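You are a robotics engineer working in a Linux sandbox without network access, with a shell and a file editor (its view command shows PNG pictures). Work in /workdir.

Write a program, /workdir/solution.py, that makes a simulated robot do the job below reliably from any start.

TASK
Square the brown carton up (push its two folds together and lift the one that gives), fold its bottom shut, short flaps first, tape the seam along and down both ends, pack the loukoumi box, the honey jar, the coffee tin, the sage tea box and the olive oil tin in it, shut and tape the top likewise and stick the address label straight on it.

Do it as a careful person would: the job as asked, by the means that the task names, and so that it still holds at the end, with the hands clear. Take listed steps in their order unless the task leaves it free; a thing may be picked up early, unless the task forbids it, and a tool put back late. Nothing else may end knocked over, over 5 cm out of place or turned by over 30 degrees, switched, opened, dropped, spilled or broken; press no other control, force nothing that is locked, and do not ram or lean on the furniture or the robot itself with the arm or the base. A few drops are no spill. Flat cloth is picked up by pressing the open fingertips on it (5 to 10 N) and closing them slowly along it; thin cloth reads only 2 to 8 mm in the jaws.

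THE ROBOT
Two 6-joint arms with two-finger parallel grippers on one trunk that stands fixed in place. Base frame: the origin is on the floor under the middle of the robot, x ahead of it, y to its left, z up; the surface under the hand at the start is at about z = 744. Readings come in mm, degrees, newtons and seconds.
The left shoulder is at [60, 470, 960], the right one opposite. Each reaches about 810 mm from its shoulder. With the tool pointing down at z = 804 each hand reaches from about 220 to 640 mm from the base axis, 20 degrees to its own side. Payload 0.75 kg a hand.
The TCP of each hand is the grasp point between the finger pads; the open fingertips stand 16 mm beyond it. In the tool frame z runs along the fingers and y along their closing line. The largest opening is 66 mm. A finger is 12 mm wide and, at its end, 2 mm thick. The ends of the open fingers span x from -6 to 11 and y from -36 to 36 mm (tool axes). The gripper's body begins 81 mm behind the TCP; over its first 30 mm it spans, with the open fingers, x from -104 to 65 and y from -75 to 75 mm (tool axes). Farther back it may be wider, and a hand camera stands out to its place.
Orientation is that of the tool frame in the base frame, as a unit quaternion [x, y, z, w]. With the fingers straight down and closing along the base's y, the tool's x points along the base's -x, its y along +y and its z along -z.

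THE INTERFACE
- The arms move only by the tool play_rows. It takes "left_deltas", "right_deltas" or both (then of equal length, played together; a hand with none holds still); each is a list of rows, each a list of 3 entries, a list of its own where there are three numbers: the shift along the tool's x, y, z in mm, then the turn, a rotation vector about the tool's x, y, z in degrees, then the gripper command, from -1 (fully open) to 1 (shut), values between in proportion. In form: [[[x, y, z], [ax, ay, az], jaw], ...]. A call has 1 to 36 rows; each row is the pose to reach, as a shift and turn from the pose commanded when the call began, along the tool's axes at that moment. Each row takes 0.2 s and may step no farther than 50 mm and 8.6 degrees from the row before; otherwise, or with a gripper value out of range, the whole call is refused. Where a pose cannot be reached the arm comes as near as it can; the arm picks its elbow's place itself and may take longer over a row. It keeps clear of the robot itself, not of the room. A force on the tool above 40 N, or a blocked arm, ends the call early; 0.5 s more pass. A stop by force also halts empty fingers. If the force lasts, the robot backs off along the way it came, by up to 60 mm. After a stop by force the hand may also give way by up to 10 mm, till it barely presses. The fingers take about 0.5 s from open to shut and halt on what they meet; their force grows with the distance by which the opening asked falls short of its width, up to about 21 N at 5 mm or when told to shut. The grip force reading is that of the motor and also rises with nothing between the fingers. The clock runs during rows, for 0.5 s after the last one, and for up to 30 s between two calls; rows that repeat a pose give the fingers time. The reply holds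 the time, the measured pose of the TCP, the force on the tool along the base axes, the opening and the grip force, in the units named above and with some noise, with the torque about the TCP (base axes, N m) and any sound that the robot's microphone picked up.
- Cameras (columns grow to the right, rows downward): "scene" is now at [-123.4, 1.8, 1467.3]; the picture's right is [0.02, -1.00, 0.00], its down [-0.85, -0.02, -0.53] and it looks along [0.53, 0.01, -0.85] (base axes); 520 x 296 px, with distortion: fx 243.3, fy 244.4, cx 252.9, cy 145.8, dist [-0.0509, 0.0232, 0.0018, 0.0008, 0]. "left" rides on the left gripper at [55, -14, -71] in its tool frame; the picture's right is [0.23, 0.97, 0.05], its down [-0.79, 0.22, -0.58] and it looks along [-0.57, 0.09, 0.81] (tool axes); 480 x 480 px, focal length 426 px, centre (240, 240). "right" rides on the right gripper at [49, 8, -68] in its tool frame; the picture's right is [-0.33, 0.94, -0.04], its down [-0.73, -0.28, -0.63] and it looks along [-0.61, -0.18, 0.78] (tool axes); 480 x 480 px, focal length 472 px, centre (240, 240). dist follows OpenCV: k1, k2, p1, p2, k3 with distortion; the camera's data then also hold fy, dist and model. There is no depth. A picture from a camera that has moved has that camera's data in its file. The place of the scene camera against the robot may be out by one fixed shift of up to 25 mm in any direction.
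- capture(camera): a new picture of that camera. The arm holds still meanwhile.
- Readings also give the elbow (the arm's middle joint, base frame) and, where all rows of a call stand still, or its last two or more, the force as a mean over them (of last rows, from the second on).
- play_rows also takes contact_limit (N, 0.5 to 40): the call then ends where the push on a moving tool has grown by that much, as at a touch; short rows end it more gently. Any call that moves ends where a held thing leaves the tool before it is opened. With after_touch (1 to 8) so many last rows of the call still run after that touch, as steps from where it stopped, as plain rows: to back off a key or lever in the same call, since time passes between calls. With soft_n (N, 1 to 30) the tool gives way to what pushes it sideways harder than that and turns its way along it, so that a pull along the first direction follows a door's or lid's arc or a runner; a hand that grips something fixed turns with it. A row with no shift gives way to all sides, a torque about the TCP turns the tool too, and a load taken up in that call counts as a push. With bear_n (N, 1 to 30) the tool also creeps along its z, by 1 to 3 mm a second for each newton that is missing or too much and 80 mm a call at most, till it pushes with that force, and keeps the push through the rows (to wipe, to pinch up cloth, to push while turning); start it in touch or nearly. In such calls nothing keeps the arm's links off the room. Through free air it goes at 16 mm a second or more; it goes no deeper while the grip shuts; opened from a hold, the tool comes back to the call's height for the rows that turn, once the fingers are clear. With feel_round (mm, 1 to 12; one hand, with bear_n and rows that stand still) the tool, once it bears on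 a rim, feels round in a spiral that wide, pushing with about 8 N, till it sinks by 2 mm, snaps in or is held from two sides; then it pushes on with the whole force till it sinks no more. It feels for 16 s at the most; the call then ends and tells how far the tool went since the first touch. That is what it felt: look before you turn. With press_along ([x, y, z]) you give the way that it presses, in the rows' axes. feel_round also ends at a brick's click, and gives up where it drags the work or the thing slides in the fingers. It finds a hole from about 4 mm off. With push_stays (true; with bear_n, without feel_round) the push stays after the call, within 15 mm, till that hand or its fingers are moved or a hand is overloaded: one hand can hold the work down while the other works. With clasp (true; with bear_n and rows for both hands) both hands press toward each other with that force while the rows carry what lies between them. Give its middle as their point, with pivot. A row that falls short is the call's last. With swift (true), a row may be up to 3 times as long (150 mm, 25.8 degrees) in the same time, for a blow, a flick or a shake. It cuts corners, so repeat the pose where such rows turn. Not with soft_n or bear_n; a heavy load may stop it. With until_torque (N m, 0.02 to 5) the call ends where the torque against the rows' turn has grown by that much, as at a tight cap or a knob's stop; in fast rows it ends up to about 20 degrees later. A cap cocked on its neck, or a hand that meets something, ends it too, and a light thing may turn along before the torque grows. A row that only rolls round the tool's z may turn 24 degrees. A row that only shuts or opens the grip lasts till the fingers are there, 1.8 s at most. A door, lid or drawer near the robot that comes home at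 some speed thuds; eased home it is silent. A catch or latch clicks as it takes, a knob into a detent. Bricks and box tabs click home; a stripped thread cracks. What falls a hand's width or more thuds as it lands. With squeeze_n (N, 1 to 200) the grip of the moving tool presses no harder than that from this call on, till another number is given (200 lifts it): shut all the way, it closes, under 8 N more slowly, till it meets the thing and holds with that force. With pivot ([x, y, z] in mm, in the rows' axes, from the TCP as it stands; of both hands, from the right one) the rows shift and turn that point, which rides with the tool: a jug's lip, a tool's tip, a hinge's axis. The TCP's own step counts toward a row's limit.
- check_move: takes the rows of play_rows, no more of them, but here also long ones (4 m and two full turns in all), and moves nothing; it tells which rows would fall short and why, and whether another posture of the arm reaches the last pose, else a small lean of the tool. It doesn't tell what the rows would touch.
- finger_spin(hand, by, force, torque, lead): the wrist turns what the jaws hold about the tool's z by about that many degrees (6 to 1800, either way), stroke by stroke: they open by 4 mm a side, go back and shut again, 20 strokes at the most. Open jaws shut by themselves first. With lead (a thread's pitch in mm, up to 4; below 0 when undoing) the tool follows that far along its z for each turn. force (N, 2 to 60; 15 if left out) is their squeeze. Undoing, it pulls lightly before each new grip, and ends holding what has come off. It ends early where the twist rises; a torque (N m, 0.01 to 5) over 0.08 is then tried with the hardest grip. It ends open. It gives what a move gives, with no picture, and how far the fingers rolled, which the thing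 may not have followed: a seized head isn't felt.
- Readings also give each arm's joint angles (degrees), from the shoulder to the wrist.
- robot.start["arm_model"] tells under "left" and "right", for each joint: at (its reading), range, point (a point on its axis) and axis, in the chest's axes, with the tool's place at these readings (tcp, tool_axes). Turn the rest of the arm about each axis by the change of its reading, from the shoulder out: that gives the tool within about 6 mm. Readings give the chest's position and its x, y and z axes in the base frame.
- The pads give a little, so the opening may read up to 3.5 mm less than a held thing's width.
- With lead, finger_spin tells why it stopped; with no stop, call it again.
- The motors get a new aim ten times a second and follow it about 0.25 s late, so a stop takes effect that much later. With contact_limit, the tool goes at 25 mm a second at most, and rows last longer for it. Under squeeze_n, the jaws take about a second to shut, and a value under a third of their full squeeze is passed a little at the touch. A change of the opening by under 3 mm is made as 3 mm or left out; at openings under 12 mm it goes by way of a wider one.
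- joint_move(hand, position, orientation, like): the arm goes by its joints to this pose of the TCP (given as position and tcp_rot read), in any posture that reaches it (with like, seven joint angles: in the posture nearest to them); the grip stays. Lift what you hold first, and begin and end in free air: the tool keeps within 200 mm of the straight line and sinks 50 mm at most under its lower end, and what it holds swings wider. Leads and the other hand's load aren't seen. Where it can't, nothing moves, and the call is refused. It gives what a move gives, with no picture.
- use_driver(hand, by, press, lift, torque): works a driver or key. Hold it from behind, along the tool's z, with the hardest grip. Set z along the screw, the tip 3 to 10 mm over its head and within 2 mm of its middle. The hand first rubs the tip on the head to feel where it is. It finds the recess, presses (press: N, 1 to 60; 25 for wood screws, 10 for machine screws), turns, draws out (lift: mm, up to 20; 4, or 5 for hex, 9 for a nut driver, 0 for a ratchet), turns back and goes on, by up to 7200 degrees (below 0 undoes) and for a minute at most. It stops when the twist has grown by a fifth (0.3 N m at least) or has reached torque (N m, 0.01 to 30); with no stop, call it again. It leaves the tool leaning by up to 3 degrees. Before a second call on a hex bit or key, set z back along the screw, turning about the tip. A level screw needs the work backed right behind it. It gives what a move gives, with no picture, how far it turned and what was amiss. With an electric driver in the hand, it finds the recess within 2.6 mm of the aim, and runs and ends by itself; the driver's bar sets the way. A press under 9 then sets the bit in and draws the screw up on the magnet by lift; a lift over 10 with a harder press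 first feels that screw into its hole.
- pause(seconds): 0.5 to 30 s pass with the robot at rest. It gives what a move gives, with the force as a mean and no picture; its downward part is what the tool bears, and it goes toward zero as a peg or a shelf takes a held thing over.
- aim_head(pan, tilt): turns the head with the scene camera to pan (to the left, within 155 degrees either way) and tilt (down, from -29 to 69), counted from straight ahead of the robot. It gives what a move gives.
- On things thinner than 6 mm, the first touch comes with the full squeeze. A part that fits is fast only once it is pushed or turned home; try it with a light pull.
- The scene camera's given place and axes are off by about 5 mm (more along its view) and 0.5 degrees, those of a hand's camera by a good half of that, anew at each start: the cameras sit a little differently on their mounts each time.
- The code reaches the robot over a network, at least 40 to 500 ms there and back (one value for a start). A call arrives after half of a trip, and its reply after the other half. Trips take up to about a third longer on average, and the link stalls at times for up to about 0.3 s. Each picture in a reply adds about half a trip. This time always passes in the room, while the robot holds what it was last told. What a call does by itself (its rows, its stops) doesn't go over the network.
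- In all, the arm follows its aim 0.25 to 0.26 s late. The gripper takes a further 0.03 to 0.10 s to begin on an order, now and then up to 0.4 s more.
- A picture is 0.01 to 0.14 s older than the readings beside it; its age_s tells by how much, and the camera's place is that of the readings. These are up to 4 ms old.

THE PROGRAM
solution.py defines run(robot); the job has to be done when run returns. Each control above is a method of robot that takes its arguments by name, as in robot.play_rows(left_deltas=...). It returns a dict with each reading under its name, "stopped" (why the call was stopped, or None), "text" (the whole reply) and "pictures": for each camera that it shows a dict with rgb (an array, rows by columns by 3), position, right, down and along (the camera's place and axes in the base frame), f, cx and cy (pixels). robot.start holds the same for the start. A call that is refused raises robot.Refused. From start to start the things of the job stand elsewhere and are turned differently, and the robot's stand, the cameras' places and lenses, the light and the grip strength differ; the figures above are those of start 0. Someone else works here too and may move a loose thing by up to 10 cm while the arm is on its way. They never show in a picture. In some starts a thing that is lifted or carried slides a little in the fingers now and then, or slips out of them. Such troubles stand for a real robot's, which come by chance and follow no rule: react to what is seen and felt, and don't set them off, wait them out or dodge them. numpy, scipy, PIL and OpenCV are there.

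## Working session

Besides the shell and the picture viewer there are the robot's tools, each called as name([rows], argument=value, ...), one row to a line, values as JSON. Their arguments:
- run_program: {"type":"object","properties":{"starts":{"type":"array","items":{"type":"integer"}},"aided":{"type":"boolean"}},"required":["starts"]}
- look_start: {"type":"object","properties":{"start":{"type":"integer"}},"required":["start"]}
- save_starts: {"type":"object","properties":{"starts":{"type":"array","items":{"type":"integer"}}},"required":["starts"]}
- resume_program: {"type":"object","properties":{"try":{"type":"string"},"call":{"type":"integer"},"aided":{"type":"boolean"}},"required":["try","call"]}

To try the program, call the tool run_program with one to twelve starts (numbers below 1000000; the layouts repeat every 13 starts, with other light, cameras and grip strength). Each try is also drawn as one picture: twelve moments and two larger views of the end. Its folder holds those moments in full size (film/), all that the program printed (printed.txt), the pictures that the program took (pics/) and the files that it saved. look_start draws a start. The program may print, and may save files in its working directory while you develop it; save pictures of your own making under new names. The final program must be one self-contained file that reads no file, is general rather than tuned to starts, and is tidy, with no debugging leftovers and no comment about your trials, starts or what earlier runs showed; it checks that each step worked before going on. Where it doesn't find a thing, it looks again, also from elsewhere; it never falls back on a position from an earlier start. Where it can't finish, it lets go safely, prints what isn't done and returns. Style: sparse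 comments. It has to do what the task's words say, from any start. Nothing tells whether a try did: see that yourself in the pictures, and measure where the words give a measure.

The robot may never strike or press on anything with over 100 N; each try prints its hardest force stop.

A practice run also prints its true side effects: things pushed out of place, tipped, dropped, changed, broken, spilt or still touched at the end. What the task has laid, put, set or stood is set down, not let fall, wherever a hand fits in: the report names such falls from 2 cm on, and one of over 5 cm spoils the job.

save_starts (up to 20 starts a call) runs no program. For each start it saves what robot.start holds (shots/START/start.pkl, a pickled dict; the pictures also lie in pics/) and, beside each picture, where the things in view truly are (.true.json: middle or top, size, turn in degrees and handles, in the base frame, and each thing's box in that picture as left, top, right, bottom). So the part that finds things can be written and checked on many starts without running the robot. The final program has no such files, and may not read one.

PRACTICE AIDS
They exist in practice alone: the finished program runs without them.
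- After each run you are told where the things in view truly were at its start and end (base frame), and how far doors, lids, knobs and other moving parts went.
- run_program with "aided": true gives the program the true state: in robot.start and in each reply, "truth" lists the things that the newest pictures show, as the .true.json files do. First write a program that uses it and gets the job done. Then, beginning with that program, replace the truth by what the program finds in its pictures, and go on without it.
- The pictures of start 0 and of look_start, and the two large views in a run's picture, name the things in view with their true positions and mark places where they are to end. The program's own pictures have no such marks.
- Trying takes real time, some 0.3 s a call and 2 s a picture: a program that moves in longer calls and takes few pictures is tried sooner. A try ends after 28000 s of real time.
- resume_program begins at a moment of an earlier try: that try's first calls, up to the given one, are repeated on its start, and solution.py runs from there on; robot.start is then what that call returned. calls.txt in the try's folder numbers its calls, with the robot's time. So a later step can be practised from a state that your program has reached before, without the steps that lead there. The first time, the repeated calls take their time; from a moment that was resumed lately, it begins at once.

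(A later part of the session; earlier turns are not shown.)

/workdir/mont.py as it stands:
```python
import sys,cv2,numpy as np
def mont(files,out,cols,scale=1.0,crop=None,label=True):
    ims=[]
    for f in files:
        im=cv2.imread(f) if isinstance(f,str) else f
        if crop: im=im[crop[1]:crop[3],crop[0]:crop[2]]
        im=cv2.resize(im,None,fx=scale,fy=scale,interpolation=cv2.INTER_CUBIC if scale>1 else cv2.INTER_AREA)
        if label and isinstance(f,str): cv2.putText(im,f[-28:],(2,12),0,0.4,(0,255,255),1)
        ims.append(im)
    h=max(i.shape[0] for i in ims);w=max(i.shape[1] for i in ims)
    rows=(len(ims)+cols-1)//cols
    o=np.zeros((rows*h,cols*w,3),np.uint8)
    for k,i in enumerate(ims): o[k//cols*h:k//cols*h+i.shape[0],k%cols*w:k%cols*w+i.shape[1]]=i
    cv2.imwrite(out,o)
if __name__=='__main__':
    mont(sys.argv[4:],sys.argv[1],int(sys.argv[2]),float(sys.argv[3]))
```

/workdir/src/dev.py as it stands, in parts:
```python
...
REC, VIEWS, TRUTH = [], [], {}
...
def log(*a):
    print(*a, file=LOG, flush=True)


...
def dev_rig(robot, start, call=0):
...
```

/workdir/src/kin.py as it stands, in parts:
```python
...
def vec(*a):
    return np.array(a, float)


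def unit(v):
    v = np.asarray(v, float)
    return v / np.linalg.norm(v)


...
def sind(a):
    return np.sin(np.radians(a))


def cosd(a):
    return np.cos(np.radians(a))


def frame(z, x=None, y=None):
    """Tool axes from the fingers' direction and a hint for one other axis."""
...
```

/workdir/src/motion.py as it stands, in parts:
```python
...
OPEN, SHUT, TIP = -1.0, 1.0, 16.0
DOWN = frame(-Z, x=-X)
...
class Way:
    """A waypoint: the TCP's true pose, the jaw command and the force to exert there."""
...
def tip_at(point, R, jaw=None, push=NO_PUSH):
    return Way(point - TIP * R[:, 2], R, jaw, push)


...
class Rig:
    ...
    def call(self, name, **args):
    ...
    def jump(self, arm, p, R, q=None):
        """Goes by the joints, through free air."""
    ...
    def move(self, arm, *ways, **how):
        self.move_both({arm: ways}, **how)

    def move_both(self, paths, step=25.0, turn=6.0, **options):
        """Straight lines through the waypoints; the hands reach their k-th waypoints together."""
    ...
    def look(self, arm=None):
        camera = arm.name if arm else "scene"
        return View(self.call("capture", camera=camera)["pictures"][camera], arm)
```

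View /workdir/v/a.png

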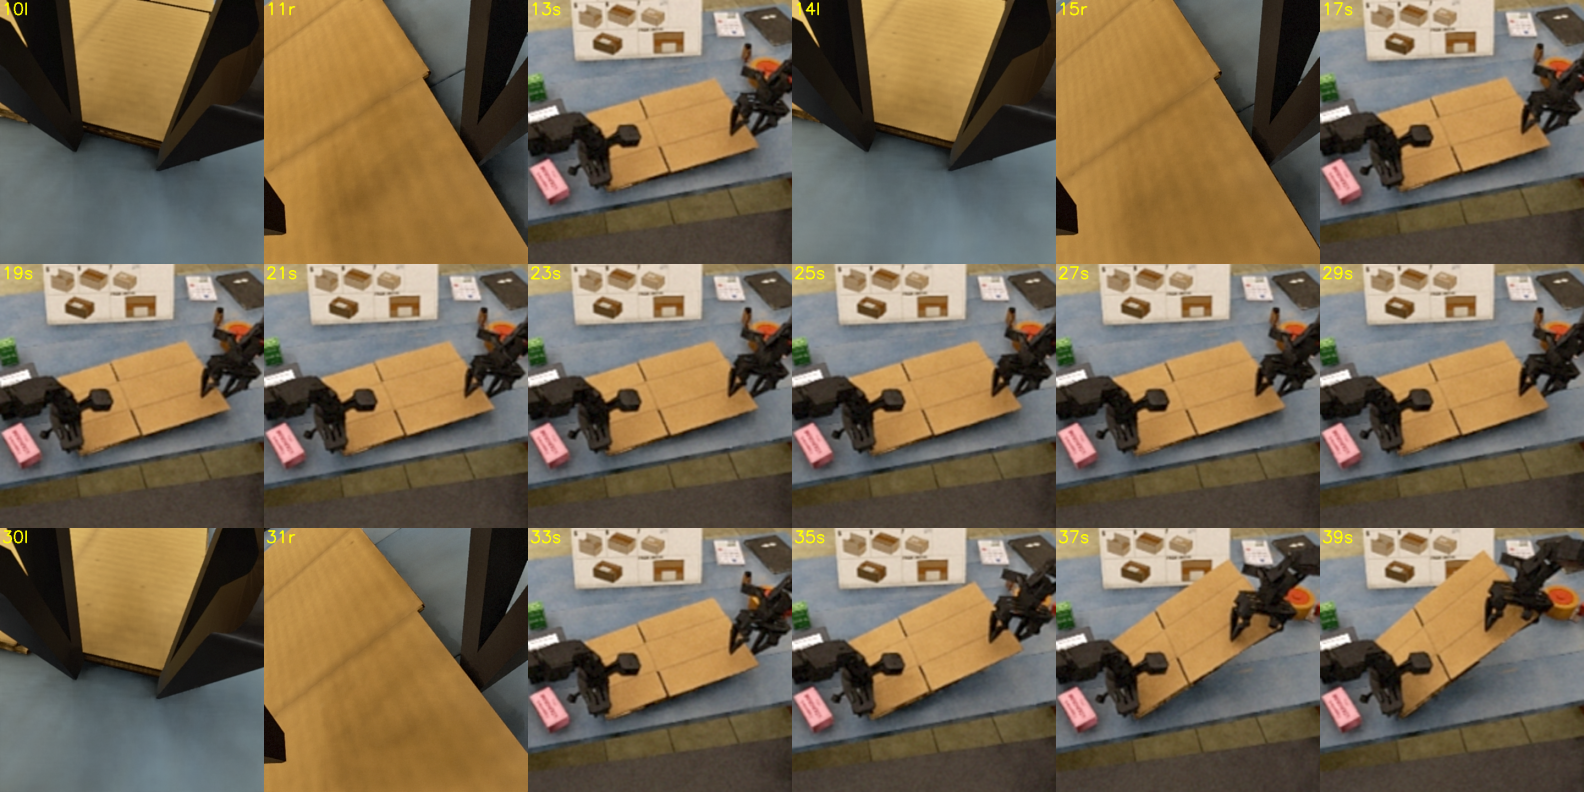

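```bash
cd /workdir; ls; cat src/kin.py src/motion.py src/dev.py; cat mk lg
```

```text
__pycache__
ba.py
cal
e1.py
lg
mk
mont.py
pics
runs
sheet.py
shots
solution.py
src
start0
t.py
t2.py
v
import numpy as np
import cv2
from scipy.optimize import least_squares
from scipy.spatial.transform import Rotation

X, Y, Z = np.eye(3)
SIDE = {"left": 1.0, "right": -1.0}


def vec(*a):
    return np.array(a, float)


def unit(v):
    v = np.asarray(v, float)
    return v / np.linalg.norm(v)


def norm(v):
    return float(np.linalg.norm(v))


def rot(axis, deg):
    return Rotation.from_rotvec(unit(axis) * np.radians(deg)).as_matrix()


def expm(v):
    return Rotation.from_rotvec(np.radians(v)).as_matrix()


def logm(R):
    return np.degrees(Rotation.from_matrix(R).as_rotvec())


def wrap(a, period=360.0):
    return (a + period / 2) % period - period / 2


def heading(v):
    return float(np.degrees(np.arctan2(v[1], v[0])))


def sind(a):
    return np.sin(np.radians(a))


def cosd(a):
    return np.cos(np.radians(a))


def frame(z, x=None, y=None):
    """Tool axes from the fingers' direction and a hint for one other axis."""
    z = unit(z)
    if x is not None:
        y = unit(np.cross(z, x))
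    x = unit(np.cross(y, z))
    return np.column_stack([x, np.cross(z, x), z])


UPPER, CRANK, FORE, HAND = 305.94, 11.31, 300.0, 200.0
LIMITS = np.array([[-175, 175], [-104, 70], [2, 178], [-175, 175], [-105, 126], [-175, 175]], float)


def shoulder(hand):
    return vec(60, 470 * SIDE[hand], 960)


def turn_y(a):
    c, s = cosd(a), sind(a)
    return np.array([[c, 0, s], [0, 1, 0], [-s, 0, c]])


def turn_z(a):
    c, s = cosd(a), sind(a)
    return np.array([[c, -s, 0], [s, c, 0], [0, 0, 1]])


def chain(hand, q):
    """Elbow, wrist, TCP and tool axes at the six joint angles q."""
    s = SIDE[hand]
    R = turn_z(-s * q[0])
    elbow = shoulder(hand) + UPPER * (R @ turn_y(q[1] + CRANK))[:, 2]
    R = R @ turn_y(q[1] + q[2])
    wrist = elbow + FORE * R[:, 2]
    R = R @ turn_z(-s * q[3]) @ turn_y(q[4]) @ turn_z(-s * q[5])
    return elbow, wrist, wrist + HAND * R[:, 2], R


def postures(hand, p, R):
    """The elbow-up joint angles that give this pose, limits not applied."""
    s = SIDE[hand]
    w = p - HAND * R[:, 2] - shoulder(hand)
    d = norm(w)
    if not 120 < d < UPPER + FORE - 0.5:
        return []
    az = heading(w)
    bend = np.degrees(np.arccos((d * d - UPPER ** 2 - FORE ** 2) / (2 * UPPER * FORE)))
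    lift = np.degrees(np.arccos(w[2] / d) - np.arcsin(FORE * sind(bend) / d))
    W = (turn_z(az) @ turn_y(lift + bend)).T @ R
    b = np.degrees(np.arccos(np.clip(W[2, 2], -1, 1)))
    a = heading(W[:, 2])
    c = heading((-W[2, 0], W[2, 1]))
    return [vec(-s * az, lift - CRANK, bend + CRANK, wrap(-s * (a + k)), sg * b, wrap(-s * (c + k)))
            for k, sg in ((0, 1), (180, -1))]


def margin(q):
    return float(min((q - LIMITS[:, 0]).min(), (LIMITS[:, 1] - q).min()))


def jacobian(hand, q):
    """TCP shift (mm) and turn (degrees) for one degree of each joint."""
    s = SIDE[hand]
    elbow, wrist, p, R = chain(hand, q)
    across = turn_z(-s * q[0])[:, 1]
    fore = (wrist - elbow) / FORE
    axes = np.array([-s * Z, across, across, -s * fore, rot(fore, -s * q[3]) @ across, -s * R[:, 2]])
    points = np.array([shoulder(hand), shoulder(hand), elbow, wrist, wrist, wrist])
    return np.vstack([np.radians(np.cross(axes, p - points)).T, axes.T])


def torques(hand, q, point, force):
    """Joint torques (N m) of a force that acts on the tool at this point."""
    J = jacobian(hand, q)
    return (np.degrees(J[:3]).T @ force + J[3:].T @ np.cross(point - chain(hand, q)[2], force)) / 1000


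def own_weight(hand, q):
    elbow, wrist, _, R = chain(hand, q)
    t = torques(hand, q, wrist + R @ vec(-12, 0, 80), -7.85 * Z)
    t[:3] += torques(hand, q, 0.4 * elbow + 0.6 * wrist, -7.35 * Z)[:3]
    t[:2] += torques(hand, q, 0.3 * shoulder(hand) + 0.7 * elbow, -7.85 * Z)[:2]
    return t


# ---------------------------------------------------------------- motion

class Trouble(Exception):
    """A step did not work."""


SAG = vec(0, .17, .09, .75, .48, 1.5)          # degrees per N m of the arm's own weight
GIVE = vec(.1, .3, .15, .9, .6, 1.5)           # degrees per N m of outer load
RUB = vec(.12, .31, .39, .25, .25, .25)        # degrees by which a joint trails
RUB_LOAD = vec(0, .065, .03, 0, 0, 0)
OPEN, SHUT, TIP = -1.0, 1.0, 16.0
DOWN = frame(-Z, x=-X)
NO_PUSH = np.zeros(3)


def jaw_for(width):
    return float(np.clip(1 - width / 33.0, -1, 1))


class Way:
    """A waypoint: the TCP's true pose, the jaw command and the force to exert there."""

    def __init__(self, p, R, jaw=None, push=NO_PUSH):
        self.p, self.R, self.jaw, self.push = np.asarray(p, float), R, jaw, np.asarray(push, float)


def tip_at(point, R, jaw=None, push=NO_PUSH):
    return Way(point - TIP * R[:, 2], R, jaw, push)


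class Arm:
    def __init__(self, name, start):
        self.name, self.side = name, SIDE[name]
        self.trim = np.zeros(len(SPREAD))
        self.read(start)
        camera, R = View(start["pictures"][name]), Rotation.from_quat(start[name + "_tcp_rot"]).as_matrix()
        self.mount = R.T @ (camera.p - start[name + "_position"]), R.T @ camera.R
        self.aim, self.aim_q = Way(self.p, self.R, OPEN), self.q.copy()
        self.sent = None
        self.trail, self.bias = np.zeros(6), np.zeros(6)
        self.load, self.load_at, self.push_at = 0.0, np.zeros(3), np.zeros(3)

    def read(self, reply):
        n = self.name
        q = np.delete(reply[n + "_joint angles"], 2)
        _, _, p, R = chain(n, q)
        told = Rotation.from_quat(reply[n + "_tcp_rot"]).as_matrix()
        self.q = q + joint_step(n, q, np.r_[reply[n + "_position"] - p, logm(told @ R.T)])
        self.true_q = self.q + joint_error(self.trim, own_weight(n, self.q))
        _, _, p, self.R = chain(n, self.true_q)
        self.p = p + self.trim[6:9]
        self.tip = self.p + TIP * self.R[:, 2]
        self.force, self.width = vec(*reply[n + "_ft_force"]), reply[n + "_grip_width"]

    def solve(self, p, R, near=None, slack=1.0):
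        """The posture for this pose that is nearest to near, if it is within the limits."""
        qs = postures(self.name, p - self.trim[6:9], R)
        if near is not None:
            qs = sorted(qs, key=lambda q: np.abs(wrap(q - near)).sum())[:1]
        qs = [q for q in qs if margin(q - self.trim[:6]) >= slack and q[2] > 20]
        return qs[0] if qs else None

    def command(self, q, way, trail):
        """The pose to ask for so that the soft joints come to rest at q."""
        weight = own_weight(self.name, q)
        outer = torques(self.name, q, way.p + way.R @ self.load_at, -self.load * Z)
        outer -= torques(self.name, q, way.p + way.R @ self.push_at, way.push)
        asked = q - joint_error(self.trim, weight) - SAG * weight - GIVE * outer + self.bias
        asked += (RUB + RUB_LOAD * np.abs(weight + outer)) * trail
        return chain(self.name, np.clip(asked, LIMITS[:, 0] + 0.3, LIMITS[:, 1] - 0.3))[2:]


class Rig:
    def __init__(self, robot):
        self.robot = robot
        self.left, self.right = Arm("left", robot.start), Arm("right", robot.start)
        self.arms = (self.left, self.right)

    def call(self, name, **args):
        try:
            reply = getattr(self.robot, name)(**args)
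        except self.robot.Refused as why:
            raise Trouble(f"{name} was refused: {why}")
        if "left_position" in reply:
            for arm in self.arms:
                arm.read(reply)
        return reply

    def jump(self, arm, p, R, q=None):
        """Goes by the joints, through free air."""
        q = arm.solve(p, R) if q is None else q
        if q is None:
            raise Trouble(f"out of the {arm.name} hand's reach")
        way = Way(p, R, arm.aim.jaw)
        arm.bias = np.zeros(6)
        trail = np.clip(arm.trail + (q - arm.aim_q) / 0.15, -1, 1)
        sent = arm.command(q, way, trail)
        reply = self.call("joint_move", hand=arm.name, position=sent[0].tolist(), like=np.insert(q, 2, 0).tolist(),
                          orientation=Rotation.from_matrix(sent[1]).as_quat().tolist())
        arm.aim, arm.aim_q, arm.trail, arm.sent = way, q, trail, sent
        self.check(reply, [arm])

    def check(self, reply, arms):
        if reply["stopped"]:
            for arm in arms:
                arm.aim, arm.aim_q, arm.sent = Way(arm.p, arm.R, arm.aim.jaw), arm.true_q, None
            raise Trouble(f"the arm was stopped: {reply['stopped']}")

    def move(self, arm, *ways, **how):
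        self.move_both({arm: ways}, **how)

    def move_both(self, paths, step=25.0, turn=6.0, **options):
        """Straight lines through the waypoints; the hands reach their k-th waypoints together."""
        for arm in paths:
            if arm.sent is None:
                self.jump(arm, arm.aim.p, arm.aim.R, arm.aim_q)
        rows = {arm: [(arm.aim, arm.aim_q, arm.trail, arm.sent)] for arm in paths}
        for k in range(max(map(len, paths.values()))):
            legs = {arm: (rows[arm][-1][0], ways[min(k, len(ways) - 1)]) for arm, ways in paths.items()}
            n = max(max(norm(b.p - a.p) / step, norm(logm(a.R.T @ b.R)) / turn, norm(b.push - a.push) / 3, 1)
                    for a, b in legs.values())
            n = int(np.ceil(n - 1e-6))
            for arm, (a, b) in legs.items():
                spin = logm(a.R.T @ b.R)
                for t in np.arange(1, n + 1) / n:
                    way = Way(a.p + t * (b.p - a.p), a.R @ expm(t * spin), a.jaw if b.jaw is None else b.jaw,
                              a.push + t * (b.push - a.push))
                    _, before, trail, _ = rows[arm][-1]
                    q = arm.solve(way.p, way.R, before)
                    if q is None or np.abs(q - before).max() > 45:
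                        raise Trouble(f"out of the {arm.name} hand's reach")
                    trail = np.clip(trail + (q - before) / 0.15, -1, 1)
                    rows[arm].append((way, q, trail, arm.command(q, way, trail)))
        self.play(rows, options)

    def play(self, rows, options):
        total, first = len(next(iter(rows.values()))), 1
        while first < total:
            end = first + 1
            while end < min(total, first + 36) and all(
                    norm(logm(arm.sent[1].T @ r[end][3][1])) < 150 for arm, r in rows.items()):
                end += 1
            deltas = {}
            for arm, r in rows.items():
                p0, R0 = arm.sent
                deltas[arm.name + "_deltas"] = [[(R0.T @ (p - p0)).tolist(), logm(R0.T @ R).tolist(), way.jaw]
                                                for way, _, _, (p, R) in r[first:end]]
            reply = self.call("play_rows", **deltas, **options)
            for arm, r in rows.items():
                arm.aim, arm.aim_q, arm.trail, arm.sent = r[end - 1]
            self.check(reply, rows)
            first = end

    def jaws(self, arm, jaw, rows=3, **options):
        self.move(arm, *[Way(arm.aim.p, arm.aim.R, jaw, arm.aim.push)] * rows, **options)

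    def look(self, arm=None):
        camera = arm.name if arm else "scene"
        return View(self.call("capture", camera=camera)["pictures"][camera], arm)


import pickle, json, os, time, traceback
np.set_printoptions(precision=1, suppress=True, linewidth=190)
LOG = open("log.txt", "w")
REC, VIEWS, TRUTH = [], [], {}
DEV = dict(n=0)


def log(*a):
    print(*a, file=LOG, flush=True)


def carton_line():
    s = ""
    for k, t in sorted(TRUTH.items()):
        if t["n"] >= DEV["moved"]:
            if "now" in t:
                s += " " + "".join(w[0] for w in k.split()[2:]) + "=%.0f" % t["now"]
            elif k in ("brown carton", "red tape gun"):
                s += f" [{k.split()[-1]} {t['centre']} y{t['yaw']} t{t['tilt']}]"
            elif k == "brown carton inside":
                s += f" [in {t['top']} y{t['yaw']}]"
    return s.replace(".0", "")


_call, _look = Rig.call, Rig.look
DEV["moved"] = 0


def dev_call(self, name, **kw):
    DEV["n"] += 1
    r = _call(self, name, **kw)
    for t in r.get("truth", []) if name == "capture" else []:
        TRUTH[t["name"]] = dict(t, n=DEV["n"])
    if name != "capture":
        DEV["moved"] = DEV["n"]
        REC.append(dict(n=DEV["n"], f=name, kw=kw, r={k: v for k, v in r.items() if k not in ("truth", "text")}))
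        extra = [l for l in r["text"].split("\n") if not l.startswith(("left_", "right_", "chest", "head", "time", "truth")) and "allow a turn" not in l]
        if extra:
            log(DEV["n"], "  !!", extra)
    return r


_check = Rig.check


def dev_check(self, reply, arms):
    for a in arms:
        log(DEV["n"], a.name[0], "p", a.p.round(), "e", a.p - a.aim.p, logm(a.R @ a.aim.R.T), "q", a.q.round(), "F", a.force.round(), "w", a.width)
        REC[-1][a.name] = dict(q=a.q, true_q=a.true_q, aim_q=a.aim_q, sent=a.sent, p=a.p, R=a.R, aim=(a.aim.p, a.aim.R, a.aim.push), trail=a.trail)
    _check(self, reply, arms)


def dev_look(self, arm=None):
    v = _look(self, arm)
    v.n = DEV["n"]
    v.truth = {k: t for k, t in TRUTH.items() if t["n"] >= DEV["moved"]}
    v.arms = {a.name: (a.true_q, a.trim, a.width) for a in self.arms}
    VIEWS.append(v)
    log(DEV["n"], "pic", arm.name if arm else "scene", carton_line())
    return v


Rig.call, Rig.look, Rig.check = dev_call, dev_look, dev_check


def dev_rig(robot, start, call=0):
    DEV["n"] = call
    s = robot.start
    first = pickle.load(open(f"/workdir/shots/{start}/start.pkl", "rb"))
    s["pictures"] = first["pictures"]
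    for t in s.get("truth", []):
        TRUTH[t["name"]] = dict(t, n=call)
    rig = Rig(robot)
    cal = pickle.load(open(f"/workdir/cal/{start}.pkl", "rb"))
    for a, t in zip(rig.arms, cal["trims"]):
        a.trim, a.mount = t, cal["mount"][a.name]
        a.read(s)
        a.aim, a.aim_q = Way(a.p, a.R, SHUT if s[a.name + "_gripper_force"] > 5 or a.width < 3 else jaw_for(a.width)), a.true_q
    rig.table = cal["table"]
    return rig


def run(robot):
    try:
        main(robot)
    except Exception:
        e = traceback.format_exc().split("\n"); log("\n".join(l for l in e if "~~" not in l and "^^" not in l and not l.startswith("  File"))[-700:])
    pickle.dump(REC, open("rec.pkl", "wb"))
    pickle.dump([vars(v) for v in VIEWS], open("views.pkl", "wb"))

#!/bin/bash
cd /workdir; cat src/kin.py src/calib.py src/motion.py src/dev.py "$@" > solution.py; python3 -m py_compile solution.py
#!/bin/bash
cd /workdir; d=$(python3 -c "from sheet import rundir;print(rundir('${1:-last}'))"); sed -E 's/\. /  /g; s/\.\]/]/g; s/ +/ /g; s/\[ /[/g' $d/log.txt
```

```bash
cd /workdir; cat src/calib.py; cat e1.py 2>/dev/null || cat src/e1.py; cat sheet.py
```

```text
# ---------------------------------------------------------------- calibration

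# Joint zeros, shoulder shift, bending of three joints, camera shift and camera turn.
SPREAD = vec(1, .5, .6, 2.5, 1.5, 3, 2.5, 2.5, 2, .15, .25, .25, 2, 2, 3, .25, .25, .25)


def joint_error(trim, weight):
    return trim[:6] + np.r_[0, 0, trim[9:12], 0] * weight


class View:
    """A picture and the pose of its camera."""

    def __init__(self, picture, arm=None):
        self.rgb = np.ascontiguousarray(picture["rgb"], np.uint8)
        self.focal = vec(picture["f"], picture.get("fy", picture["f"]))
        self.centre = vec(picture["cx"], picture["cy"]) - 0.5
        self.dist = picture.get("dist")
        self.p = vec(*picture["position"])
        self.R = Rotation.from_matrix(np.column_stack([picture[k] for k in ("right", "down", "along")])).as_matrix()
        self.free = np.ones(self.rgb.shape[:2], bool)
        self.hand = arm and arm.name
        if arm:
            self.q, self.weight = arm.q.copy(), own_weight(arm.name, arm.q)
            _, _, p, R = chain(arm.name, arm.q)
            self.mount = arm.mount
            gap = np.r_[self.p - self.R @ self.mount[1].T @ self.mount[0] - p, logm(self.R @ self.mount[1].T @ R.T)]
            self.q += joint_step(arm.name, arm.q, gap)
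            self.place(arm.trim)

    def place(self, trim):
        _, _, p, R = chain(self.hand, self.q + joint_error(trim, self.weight))
        self.p = p + trim[6:9] + R @ (self.mount[0] + trim[12:15])
        self.R = R @ expm(trim[15:18]) @ self.mount[1]
        return self

    def project(self, points):
        q = (np.atleast_2d(points) - self.p) @ self.R
        u = q[:, :2] / np.maximum(q[:, 2:], 1.0)
        if self.dist is not None:
            k1, k2, p1, p2 = self.dist[:4]
            a, b = np.clip(u, -2, 2).T
            r = a * a + b * b
            k = 1 + k1 * r + k2 * r * r
            u = np.column_stack([a * k + 2 * p1 * a * b + p2 * (r + 2 * a * a),
                                 b * k + 2 * p2 * a * b + p1 * (r + 2 * b * b)])
        return u * self.focal + self.centre

    def rays(self, pixels):
        u = (np.atleast_2d(pixels) - self.centre) / self.focal
        if self.dist is not None:
            u = cv2.undistortPoints(u[:, None], np.eye(3), np.asarray(self.dist, float))[:, 0]
        return np.column_stack([u, np.ones(len(u))]) @ self.R.T

    def on_level(self, pixels, z):
        d = self.rays(pixels)
        return self.p + d * ((z - self.p[2]) / np.minimum(d[:, 2:], -1e-3))


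def joint_step(hand, q, gap):
    scale = vec(1, 1, 1, 2, 2, 2)
    J = jacobian(hand, q) * scale[:, None]
    return np.linalg.solve(J.T @ J + 0.3 * np.eye(6), J.T @ (gap * scale))


def feature_tracks(views):
    sift = cv2.SIFT_create(1200, contrastThreshold=0.015)
    spots, codes = [], []
    for v in views:
        keys, d = sift.detectAndCompute(cv2.cvtColor(v.rgb, cv2.COLOR_RGB2GRAY), v.free.astype(np.uint8))
        d = np.zeros((0, 128), np.float32) if d is None else d
        spots.append(np.array([k.pt for k in keys]).reshape(-1, 2) - 0.25)
        codes.append(np.sqrt(d / (d.sum(1, keepdims=True) + 1e-6)))
    parent = {}

    def root(x):
        while parent.setdefault(x, x) != x:
            x = parent[x]
        return x

    for i, a in enumerate(views):
        for j, b in enumerate(views[:i]):
            if min(len(codes[i]), len(codes[j])) < 15:
                continue
            alike = codes[i] @ codes[j].T
            rows = np.arange(len(alike))
            best = np.argpartition(-alike, 1, axis=1)[:, :2]
            d = np.sqrt(np.maximum(2 - 2 * alike[rows[:, None], best], 0))
            ok = (d[:, 0] < 0.78 * d[:, 1]) & (alike.argmax(0)[best[:, 0]] == rows)
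            if ok.sum() < 15:
                continue
            ia, ib = rows[ok], best[ok, 0]
            _, good = cv2.findEssentialMat((spots[i][ia] - a.centre) / a.focal, (spots[j][ib] - b.centre) / b.focal,
                                           np.eye(3), cv2.RANSAC, 0.999, 0.003)
            if good is not None and good.sum() >= 13:
                for x, y in zip(ia[good[:, 0] > 0], ib[good[:, 0] > 0]):
                    parent[root((i, x))] = root((j, y))
    tracks = {}
    for x in list(parent):
        tracks.setdefault(root(x), []).append((x[0], spots[x[0]][x[1]]))
    return [t for t in tracks.values() if len({i for i, _ in t}) == len(t)]


def adjust(views, tracks):
    """Bundle adjustment of both arms' trims; also gives their covariance and the points seen."""
    points, seen = [], []
    for track in tracks:
        rays = [(views[i].p, unit(views[i].rays(u)[0])) for i, u in track]
        A = sum(np.eye(3) - np.outer(d, d) for _, d in rays) + 0.004 * np.eye(3)
        x = np.linalg.solve(A, sum(p - d * (d @ p) for p, d in rays) + 0.004 * (rays[0][0] + 700 * rays[0][1]))
        if all(unit(x - p) @ d > cosd(9) and norm(x - p) > 130 for p, d in rays):
            seen += [(i, len(points), *u) for i, u in track]
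            points.append(x)
    if len(points) < 100:
        return None
    points, seen = np.array(points), np.array(seen)
    I, J = seen[:, 0].astype(int), seen[:, 1].astype(int)
    focal, centre = np.array([v.focal for v in views])[I], np.array([v.centre for v in views])[I]
    n = len(SPREAD)
    is_right = np.array([v.hand == "right" for v in views])
    trims, prior = np.zeros((2, n)), np.tile(SPREAD ** -2, 2)

    def poses(t):
        placed = [v.place(t[int(r)]) for v, r in zip(views, is_right)]
        return np.array([v.p for v in placed])[I], np.array([v.R for v in placed])[I]

    def misses(pose, pts):
        q = np.einsum("ni,nij->nj", pts[J] - pose[0], pose[1])
        return q[:, :2] / np.maximum(q[:, 2:], 20) * focal + centre - seen[:, 2:]

    for turn in range(26):
        pose = poses(trims)
        r = misses(pose, points)
        w = (max(1.0, 30 * 0.8 ** turn) ** 2 + (r ** 2).sum(1))[:, None] ** -0.5
        A = np.stack([(misses(poses(trims + 1e-3 * e), points) - r) * w for e in np.eye(n)], 2) * 1e3
        A = np.concatenate([A * ~is_right[I, None, None], A * is_right[I, None, None]], 2)
        B = np.stack([(misses(pose, points + 1e-3 * e) - r) * w for e in np.eye(3)], 2) * 1e3
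        r = r * w
        H, W, g = np.zeros((len(points), 3, 3)), np.zeros((len(points), 3, 2 * n)), np.zeros((len(points), 3))
        np.add.at(H, J, B.transpose(0, 2, 1) @ B)
        np.add.at(W, J, B.transpose(0, 2, 1) @ A)
        np.add.at(g, J, np.einsum("nij,ni->nj", B, r))
        H = np.linalg.inv(H + 1e-4 * np.trace(H, axis1=1, axis2=2)[:, None, None] * np.eye(3) + 1e-12 * np.eye(3))
        A, HW = A.reshape(-1, 2 * n), (H @ W).reshape(-1, 2 * n)
        S = A.T @ A - W.reshape(-1, 2 * n).T @ HW + np.diag(prior)
        step = -np.linalg.solve(S, A.T @ r.ravel() + prior * trims.ravel() - HW.T @ g.ravel())
        points = points - np.einsum("nij,nj->ni", H, g + W @ step)
        trims = trims + step.reshape(2, n)
    worst = np.zeros(len(points))
    np.maximum.at(worst, J, np.linalg.norm(misses(poses(trims), points), axis=1))
    return trims, np.linalg.inv(S), points[worst < 1.5]
def main(robot):
    g=dev_rig(robot,0);L,R=g.arms;T=g.table
    a=vec(cosd(-81),sind(-81),0);b=np.cross(Z,a);c=vec(462,-140,T)
    def P(u,v,z): return c+u*a+v*b+z*Z
    RL=frame(a*sind(8)-Z*cosd(8),x=-a)
    RR=frame(-a*sind(25)-Z*cosd(25),y=-a)
    g.move_both({L:[Way(vec(330,300,1050),DOWN,jaw_for(36))],R:[Way(vec(380,-400,1050),DOWN,OPEN)]})
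    g.call('aim_head',pan=-8,tilt=48)
    V=-85
    def F(u,z): return tip_at(P(u,V,z)+33*RR[:,1],RR)
    g.jump(R,F(300,100).p,RR)
    g.jump(L,tip_at(P(-140,V,100),RL).p,RL)
    g.move_both({L:[tip_at(P(-130,V,20),RL)],R:[F(300,20)]})
    g.move_both({L:[tip_at(P(-130,V,-4),RL)],R:[F(300,-2)]},step=4)
    g.move(R,F(280,0),F(264,0),step=4)
    g.look(L);g.look(R)
    g.move(R,F(258,30),step=3);g.look();g.look(L);g.look(R)
    for k in range(1,8):
        g.move(R,F(258-7*k,30),step=2)
        g.look()
        if TRUTH['brown carton left wall']['now']>5: break
    g.look(L);g.look(R)
    for t in (25,45,65,85,100):
        g.move(R,F(102+160*cosd(t),160*sind(t)-8),step=6)
        g.look()
    g.look(L);g.look(R)
    g.move(R,F(200,170),step=6)
    g.look()
    g.call('pause',seconds=10);g.look()
#!/usr/bin/env python3
"""sheet.py RUN[:start] cams(l/r/s) [from] [to] [cols] [scale] [out] ; numbers are call numbers"""
import sys,glob,cv2,numpy as np,os,pickle
from mont import mont
def rundir(s):
    s=str(s).split(':')
    if s[0]=='last': s[0]=sorted(os.listdir('/workdir/runs'))[-1].split('_')[0]
    return sorted(glob.glob('/workdir/runs/%03d_*'%int(s[0])+('start'+s[1] if len(s)>1 else '')))[0]
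if __name__=='__main__':
  a=sys.argv[2:]+[None]*6
  lo=int(a[1] or 1);hi=int(a[2] or 99999)
  ims=[]
  for v in pickle.load(open(rundir(sys.argv[1])+'/views.pkl','rb')):
    c=v['hand'] or 'scene'
    if c[0] in a[0] and lo<=v['n']<=hi:
        im=v['rgb'][:,:,::-1]
        if c!='scene':
            k=int(np.round(np.degrees(np.arctan2(v['R'][2,0],-v['R'][2,1]))/90))
            im=np.rot90(im,k).copy()
        else:
            q=(np.array([400,-150,850])-v['p'])@v['R'];u=q[:2]/q[2]*v['focal']+v['centre'];w=int(v['focal'][0]*float(os.environ.get('Z',0.75)))
            im=cv2.resize(cv2.getRectSubPix(im.copy(),(w,w),tuple(u)),(480,480),interpolation=cv2.INTER_CUBIC)
        im=(255*(im/255.)**0.75).astype(np.uint8)
        cv2.putText(im,str(v['n'])+c[0],(3,26),0,1,(0,255,255),2); ims.append(im)
  mont(ims,a[5] or '/workdir/v/a.png',int(a[3] or 5),float(a[4] or 0.6)); print(len(ims))
```

View /workdir/start0/pics/000_scene.png

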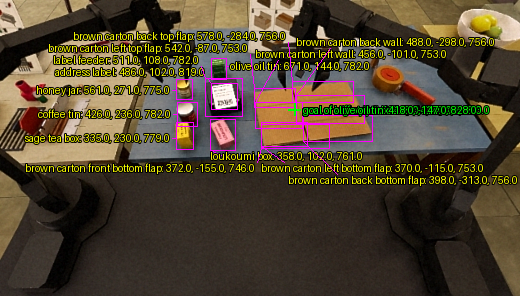

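```bash
cd /workdir; ls runs/012_start0 runs/012_start0/film v; cat shots/0/pics/000_scene.true.json | python3 -c "
import json,sys
d=json.load(sys.stdin)
for t in (d if isinstance(d,list) else d.get('things',d)): print(json.dumps(t))"
```

```text
runs/012_start0:
calls.txt
film
film.png
log.txt
pics
printed.txt
rec.pkl
solution.py
views.pkl

runs/012_start0/film:
00_0s.png
01_6s.png
02_17s.png
03_18s.png
04_21s.png
05_22s.png
06_25s.png
07_27s.png
08_31s.png
09_33s.png
10_39s.png
11_40s.png

v:
a.png
b.png
c.png
{"name": "loukoumi box", "centre": [358.0, 102.0, 761.0], "size": [100.0, 52.0, 34.0], "yaw": 27.0, "tilt": 0, "foot_top_z": [744.0, 778.0], "box": [210, 119, 235, 150]}
{"name": "brown carton inside", "top": [418.0, -147.0, 828.0], "size": [228.0, 148.0], "yaw": -81.0}
{"name": "honey jar", "centre": [561.0, 271.0, 775.0], "size": [50.0, 50.0, 62.0], "yaw": -93.0, "tilt": 0, "foot_top_z": [744.0, 807.0], "box": [176, 79, 192, 99]}
{"name": "coffee tin", "centre": [426.0, 236.0, 782.0], "size": [58.0, 58.0, 76.0], "yaw": 5.0, "tilt": 0, "foot_top_z": [744.0, 820.0], "box": [177, 102, 197, 126]}
{"name": "sage tea box", "centre": [335.0, 230.0, 779.0], "size": [62.0, 42.0, 70.0], "yaw": -167.0, "tilt": 0, "foot_top_z": [744.0, 814.0], "box": [176, 122, 193, 149]}
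{"name": "olive oil tin", "centre": [671.0, 144.0, 782.0], "size": [55.0, 36.0, 76.0], "yaw": -80.0, "tilt": 0, "foot_top_z": [744.0, 820.0], "box": [211, 58, 226, 79]}
{"name": "address label", "centre": [486.0, 102.0, 819.0], "size": [76.0, 114.0, 0.0], "yaw": -76.0, "tilt": 0, "foot_top_z": [819.0, 820.0], "box": [211, 83, 237, 109]}
{"name": "brown carton left bottom flap", "centre": [370.0, -115.0, 753.0], "handles": [[342.0, -145.0, 754.0]], "moves": "turns", "axis": [0.16, -0.99, 0.03], "pivot": [410.0, -108.0, 753.0], "now": 0.0, "shut_open": [90.0, 0.0], "box": [261, 122, 307, 146]}
{"name": "brown carton front bottom flap", "centre": [372.0, -155.0, 746.0], "handles": [[334.0, -122.0, 746.0]], "moves": "turns", "axis": [-0.16, 0.99, 0.0], "pivot": [412.0, -148.0, 746.0], "now": 0.0, "shut_open": [90.0, 0.0], "box": [261, 124, 329, 148]}
{"name": "label feeder", "centre": [511.0, 108.0, 782.0], "size": [120.0, 118.0, 75.0], "yaw": -76.0, "tilt": 0, "foot_top_z": [744.0, 819.0], "box": [205, 78, 242, 116]}
{"name": "brown carton left wall", "centre": [456.0, -101.0, 753.0], "moves": "turns", "axis": [-0.99, -0.16, 0.0], "pivot": [469.0, -180.0, 754.0], "now": 2.0, "shut_open": [90.0, 0.0], "box": [255, 102, 302, 128]}
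{"name": "brown carton back bottom flap", "centre": [398.0, -313.0, 756.0], "handles": [[372.0, -356.0, 756.0]], "moves": "turns", "axis": [0.16, -0.99, 0.0], "pivot": [438.0, -306.0, 756.0], "now": 0.0, "shut_open": [90.0, 0.0], "box": [303, 115, 372, 141]}
{"name": "brown carton left top flap", "centre": [542.0, -87.0, 753.0], "handles": [[574.0, -82.0, 753.0]], "moves": "turns", "axis": [-0.16, 0.99, -0.03], "pivot": [502.0, -93.0, 753.0], "now": 0.0, "shut_open": [90.0, 0.0], "box": [254, 88, 295, 107]}
{"name": "brown carton back wall", "centre": [488.0, -298.0, 756.0], "moves": "turns", "axis": [-0.99, -0.16, 0.0], "pivot": [507.0, -417.0, 754.0], "now": 178.0, "shut_open": [90.0, 0.0], "box": [296, 95, 364, 123]}
{"name": "brown carton front top flap", "centre": [552.0, -126.0, 746.0], "handles": [[584.0, -121.0, 746.0]], "moves": "turns", "axis": [0.16, -0.99, 0.0], "pivot": [512.0, -132.0, 746.0], "now": 0.0, "shut_open": [90.0, 0.0]}
{"name": "brown carton back top flap", "centre": [578.0, -284.0, 756.0], "handles": [[610.0, -278.0, 756.0]], "moves": "turns", "axis": [-0.16, 0.99, 0.0], "pivot": [538.0, -290.0, 756.0], "now": 0.0, "shut_open": [90.0, 0.0], "box": [292, 81, 353, 102]}
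```

```bash
cd /workdir; cat > e2.py <<'E'
def main(robot):
    g=dev_rig(robot,0);L,R=g.arms;T=g.table
    a=vec(cosd(-81),sind(-81),0);b=np.cross(Z,a);c=vec(462,-140,T)
    def P(u,v,z): return c+u*a+v*b+z*Z
    RL=frame(a*sind(35)-Z*cosd(35),y=-a)
    RR=frame(-a*sind(35)-Z*cosd(35),y=-a)
    g.move_both({L:[Way(vec(330,300,1050),DOWN,SHUT)],R:[Way(vec(380,-400,1050),DOWN,SHUT)]})
    g.call('aim_head',pan=-8,tilt=48)
    V=-35
    RL=frame(a*sind(16)-Z*cosd(16),x=-a)
    def F(u,z,f=0): return tip_at(P(u,V,z),RR,push=-a*f)
    def G(u,z,f=0): return tip_at(P(u,V,z),RL,push=a*f)
    g.jump(R,F(300,100).p,RR)
    g.jump(L,G(-135,130).p,RL)
    g.move_both({L:[G(-135,20)],R:[F(330,40)]})
    g.move(L,G(-135,2),step=4)
    g.move(L,G(-80,2),step=6)
    g.look();g.look(L)
    t=TRUTH['brown carton left wall'];c=vec(*t['pivot']);b=-unit(vec(*t['axis'])*[1,1,0]);a=np.cross(b,Z);c=c-40*a;c[2]=T
    log(c,a)
    for h in (8,10,6):
        g.move(R,F(300,40),F(300,h),step=8)
        g.move(R,F(281,h),step=3)
        g.move_both({L:[G(-126,2,10)],R:[F(272,h,10)]},step=2);g.look()
        g.move_both({L:[G(-126,2,10)],R:[F(270,30,10)]},step=3);g.look()
        g.move_both({L:[G(-120,2,20)],R:[F(255,30,20)]},step=2);g.look();g.look(R)
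        if TRUTH['brown carton left wall']['now']>5: break
        g.move_both({L:[G(-126,2,5)],R:[F(275,h,5)]},step=3)
        g.move_both({L:[G(-126,2,0)],R:[F(300,h,0)]},step=4)
    else: return
    for t in (45,65,85,100):
        g.move_both({L:[G(-126,2,5)],R:[F(120+160*cosd(t),160*sind(t)+3,5)]},step=6)
        g.look()
E
./mk e2.py
```

```text
(no output)
```

run_program(starts=[0], aided=true)

```text
start 0: the program ran to its end; ended at 37 s after 27 calls; force stops 0; side effects: gift carton back is still touched; gift carton left is still touched; picture: runs/013_start0/film.png
truly, at the start (base frame, mm): loukoumi box middle [358.0, 102.0, 761.0], turned 27.0 degrees; brown carton inside top [418.0, -147.0, 828.0], turned -81.0 degrees; honey jar middle [561.0, 271.0, 775.0], turned -93.0 degrees; coffee tin middle [426.0, 236.0, 782.0], turned 5.0 degrees; sage tea box middle [335.0, 230.0, 779.0], turned -167.0 degrees; olive oil tin middle [671.0, 144.0, 782.0], turned -80.0 degrees; address label middle [486.0, 102.0, 819.0], turned -76.0 degrees; brown carton left bottom flap middle [370.0, -115.0, 753.0], turned to 0.0 degrees (shut 90.0, open 0.0); brown carton front bottom flap middle [372.0, -155.0, 746.0], turned to 0.0 degrees (shut 90.0, open 0.0); label feeder middle [511.0, 108.0, 782.0], turned -76.0 degrees; brown carton left wall middle [456.0, -101.0, 753.0], turned to 2.0 degrees (shut 90.0, open 0.0); brown carton back bottom flap middle [398.0, -313.0, 756.0], turned to 0.0 degrees (shut 90.0, open 0.0); brown carton left top flap middle [542.0, -87.0, 753.0], turned to 0.0 degrees (shut 90.0, open 0.0); brown carton back wall middle [488.0, -298.0, 756.0], turned to 178.0 degrees (shut 90.0, open 0.0); brown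 carton front top flap middle [552.0, -126.0, 746.0], turned to 0.0 degrees (shut 90.0, open 0.0); brown carton back top flap middle [578.0, -284.0, 756.0], turned to 0.0 degrees (shut 90.0, open 0.0)
truly, at the end (base frame, mm): brown carton middle [466.0, -164.0, 754.0], turned -78.0 degrees; loukoumi box middle [358.0, 102.0, 761.0], turned 27.0 degrees; honey jar middle [561.0, 271.0, 775.0], turned -93.0 degrees; coffee tin middle [426.0, 236.0, 782.0], turned 5.0 degrees; sage tea box middle [335.0, 230.0, 779.0], turned -167.0 degrees; olive oil tin middle [671.0, 144.0, 782.0], turned -80.0 degrees; address label middle [486.0, 102.0, 819.0], turned -76.0 degrees; brown carton left wall middle [451.0, -82.0, 821.0], turned to 58.6 degrees (shut 90.0, open 0.0); brown carton left bottom flap middle [365.0, -100.0, 823.0], turned to 0.0 degrees (shut 90.0, open 0.0); brown carton right wall middle [501.0, -319.0, 833.0], turned to 58.6 degrees (shut 90.0, open 0.0); brown carton right bottom flap middle [415.0, -337.0, 835.0], turned to -0.0 degrees (shut 90.0, open 0.0); brown carton left top flap middle [536.0, -64.0, 818.0], turned to 0.0 degrees (shut 90.0, open 0.0); brown carton back wall middle [485.0, -237.0, 899.0], turned to 121.4 degrees (shut 90.0, open 0.0); brown carton back bottom flap middle [396.0, -256.0, 902.0], turned to 0.0 degrees (shut 90.0, open 0.0); brown carton front bottom flap middle [377.0, -183.0, 757.0], turned to 0.0 degrees (shut 90.0, open 0.0); label feeder middle [511.0, 108.0, 782.0], turned -76.0 degrees
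truly, parts that move: brown carton left bottom flap turns from 90 (shut) to 0 (open) degrees: 0 at the start, 0 to 0 on the way, 0 at the end; brown carton front bottom flap turns from 90 (shut) to 0 (open) degrees: 0 at the start, 0 to 0 on the way, 0 at the end; brown carton left wall turns from 90 (shut) to 0 (open) degrees: 2 at the start, 2 to 63 on the way, 58.6 at the end; brown carton back bottom flap turns from 90 (shut) to 0 (open) degrees: 0 at the start, 0 to 0 on the way, 0 at the end; brown carton left top flap turns from 90 (shut) to 0 (open) degrees: 0 at the start, 0 to 0 on the way, 0 at the end; brown carton back wall turns from 90 (shut) to 0 (open) degrees: 178 at the start, 117 to 178 on the way, 121.4 at the end; brown carton front top flap turns from 90 (shut) to 0 (open) degrees: 0 at the start, 0 to 0 on the way, 0 at the end; brown carton back top flap turns from 90 (shut) to 0 (open) degrees: 0 at the start, 0 to 0 on the way, 0 at the end
```

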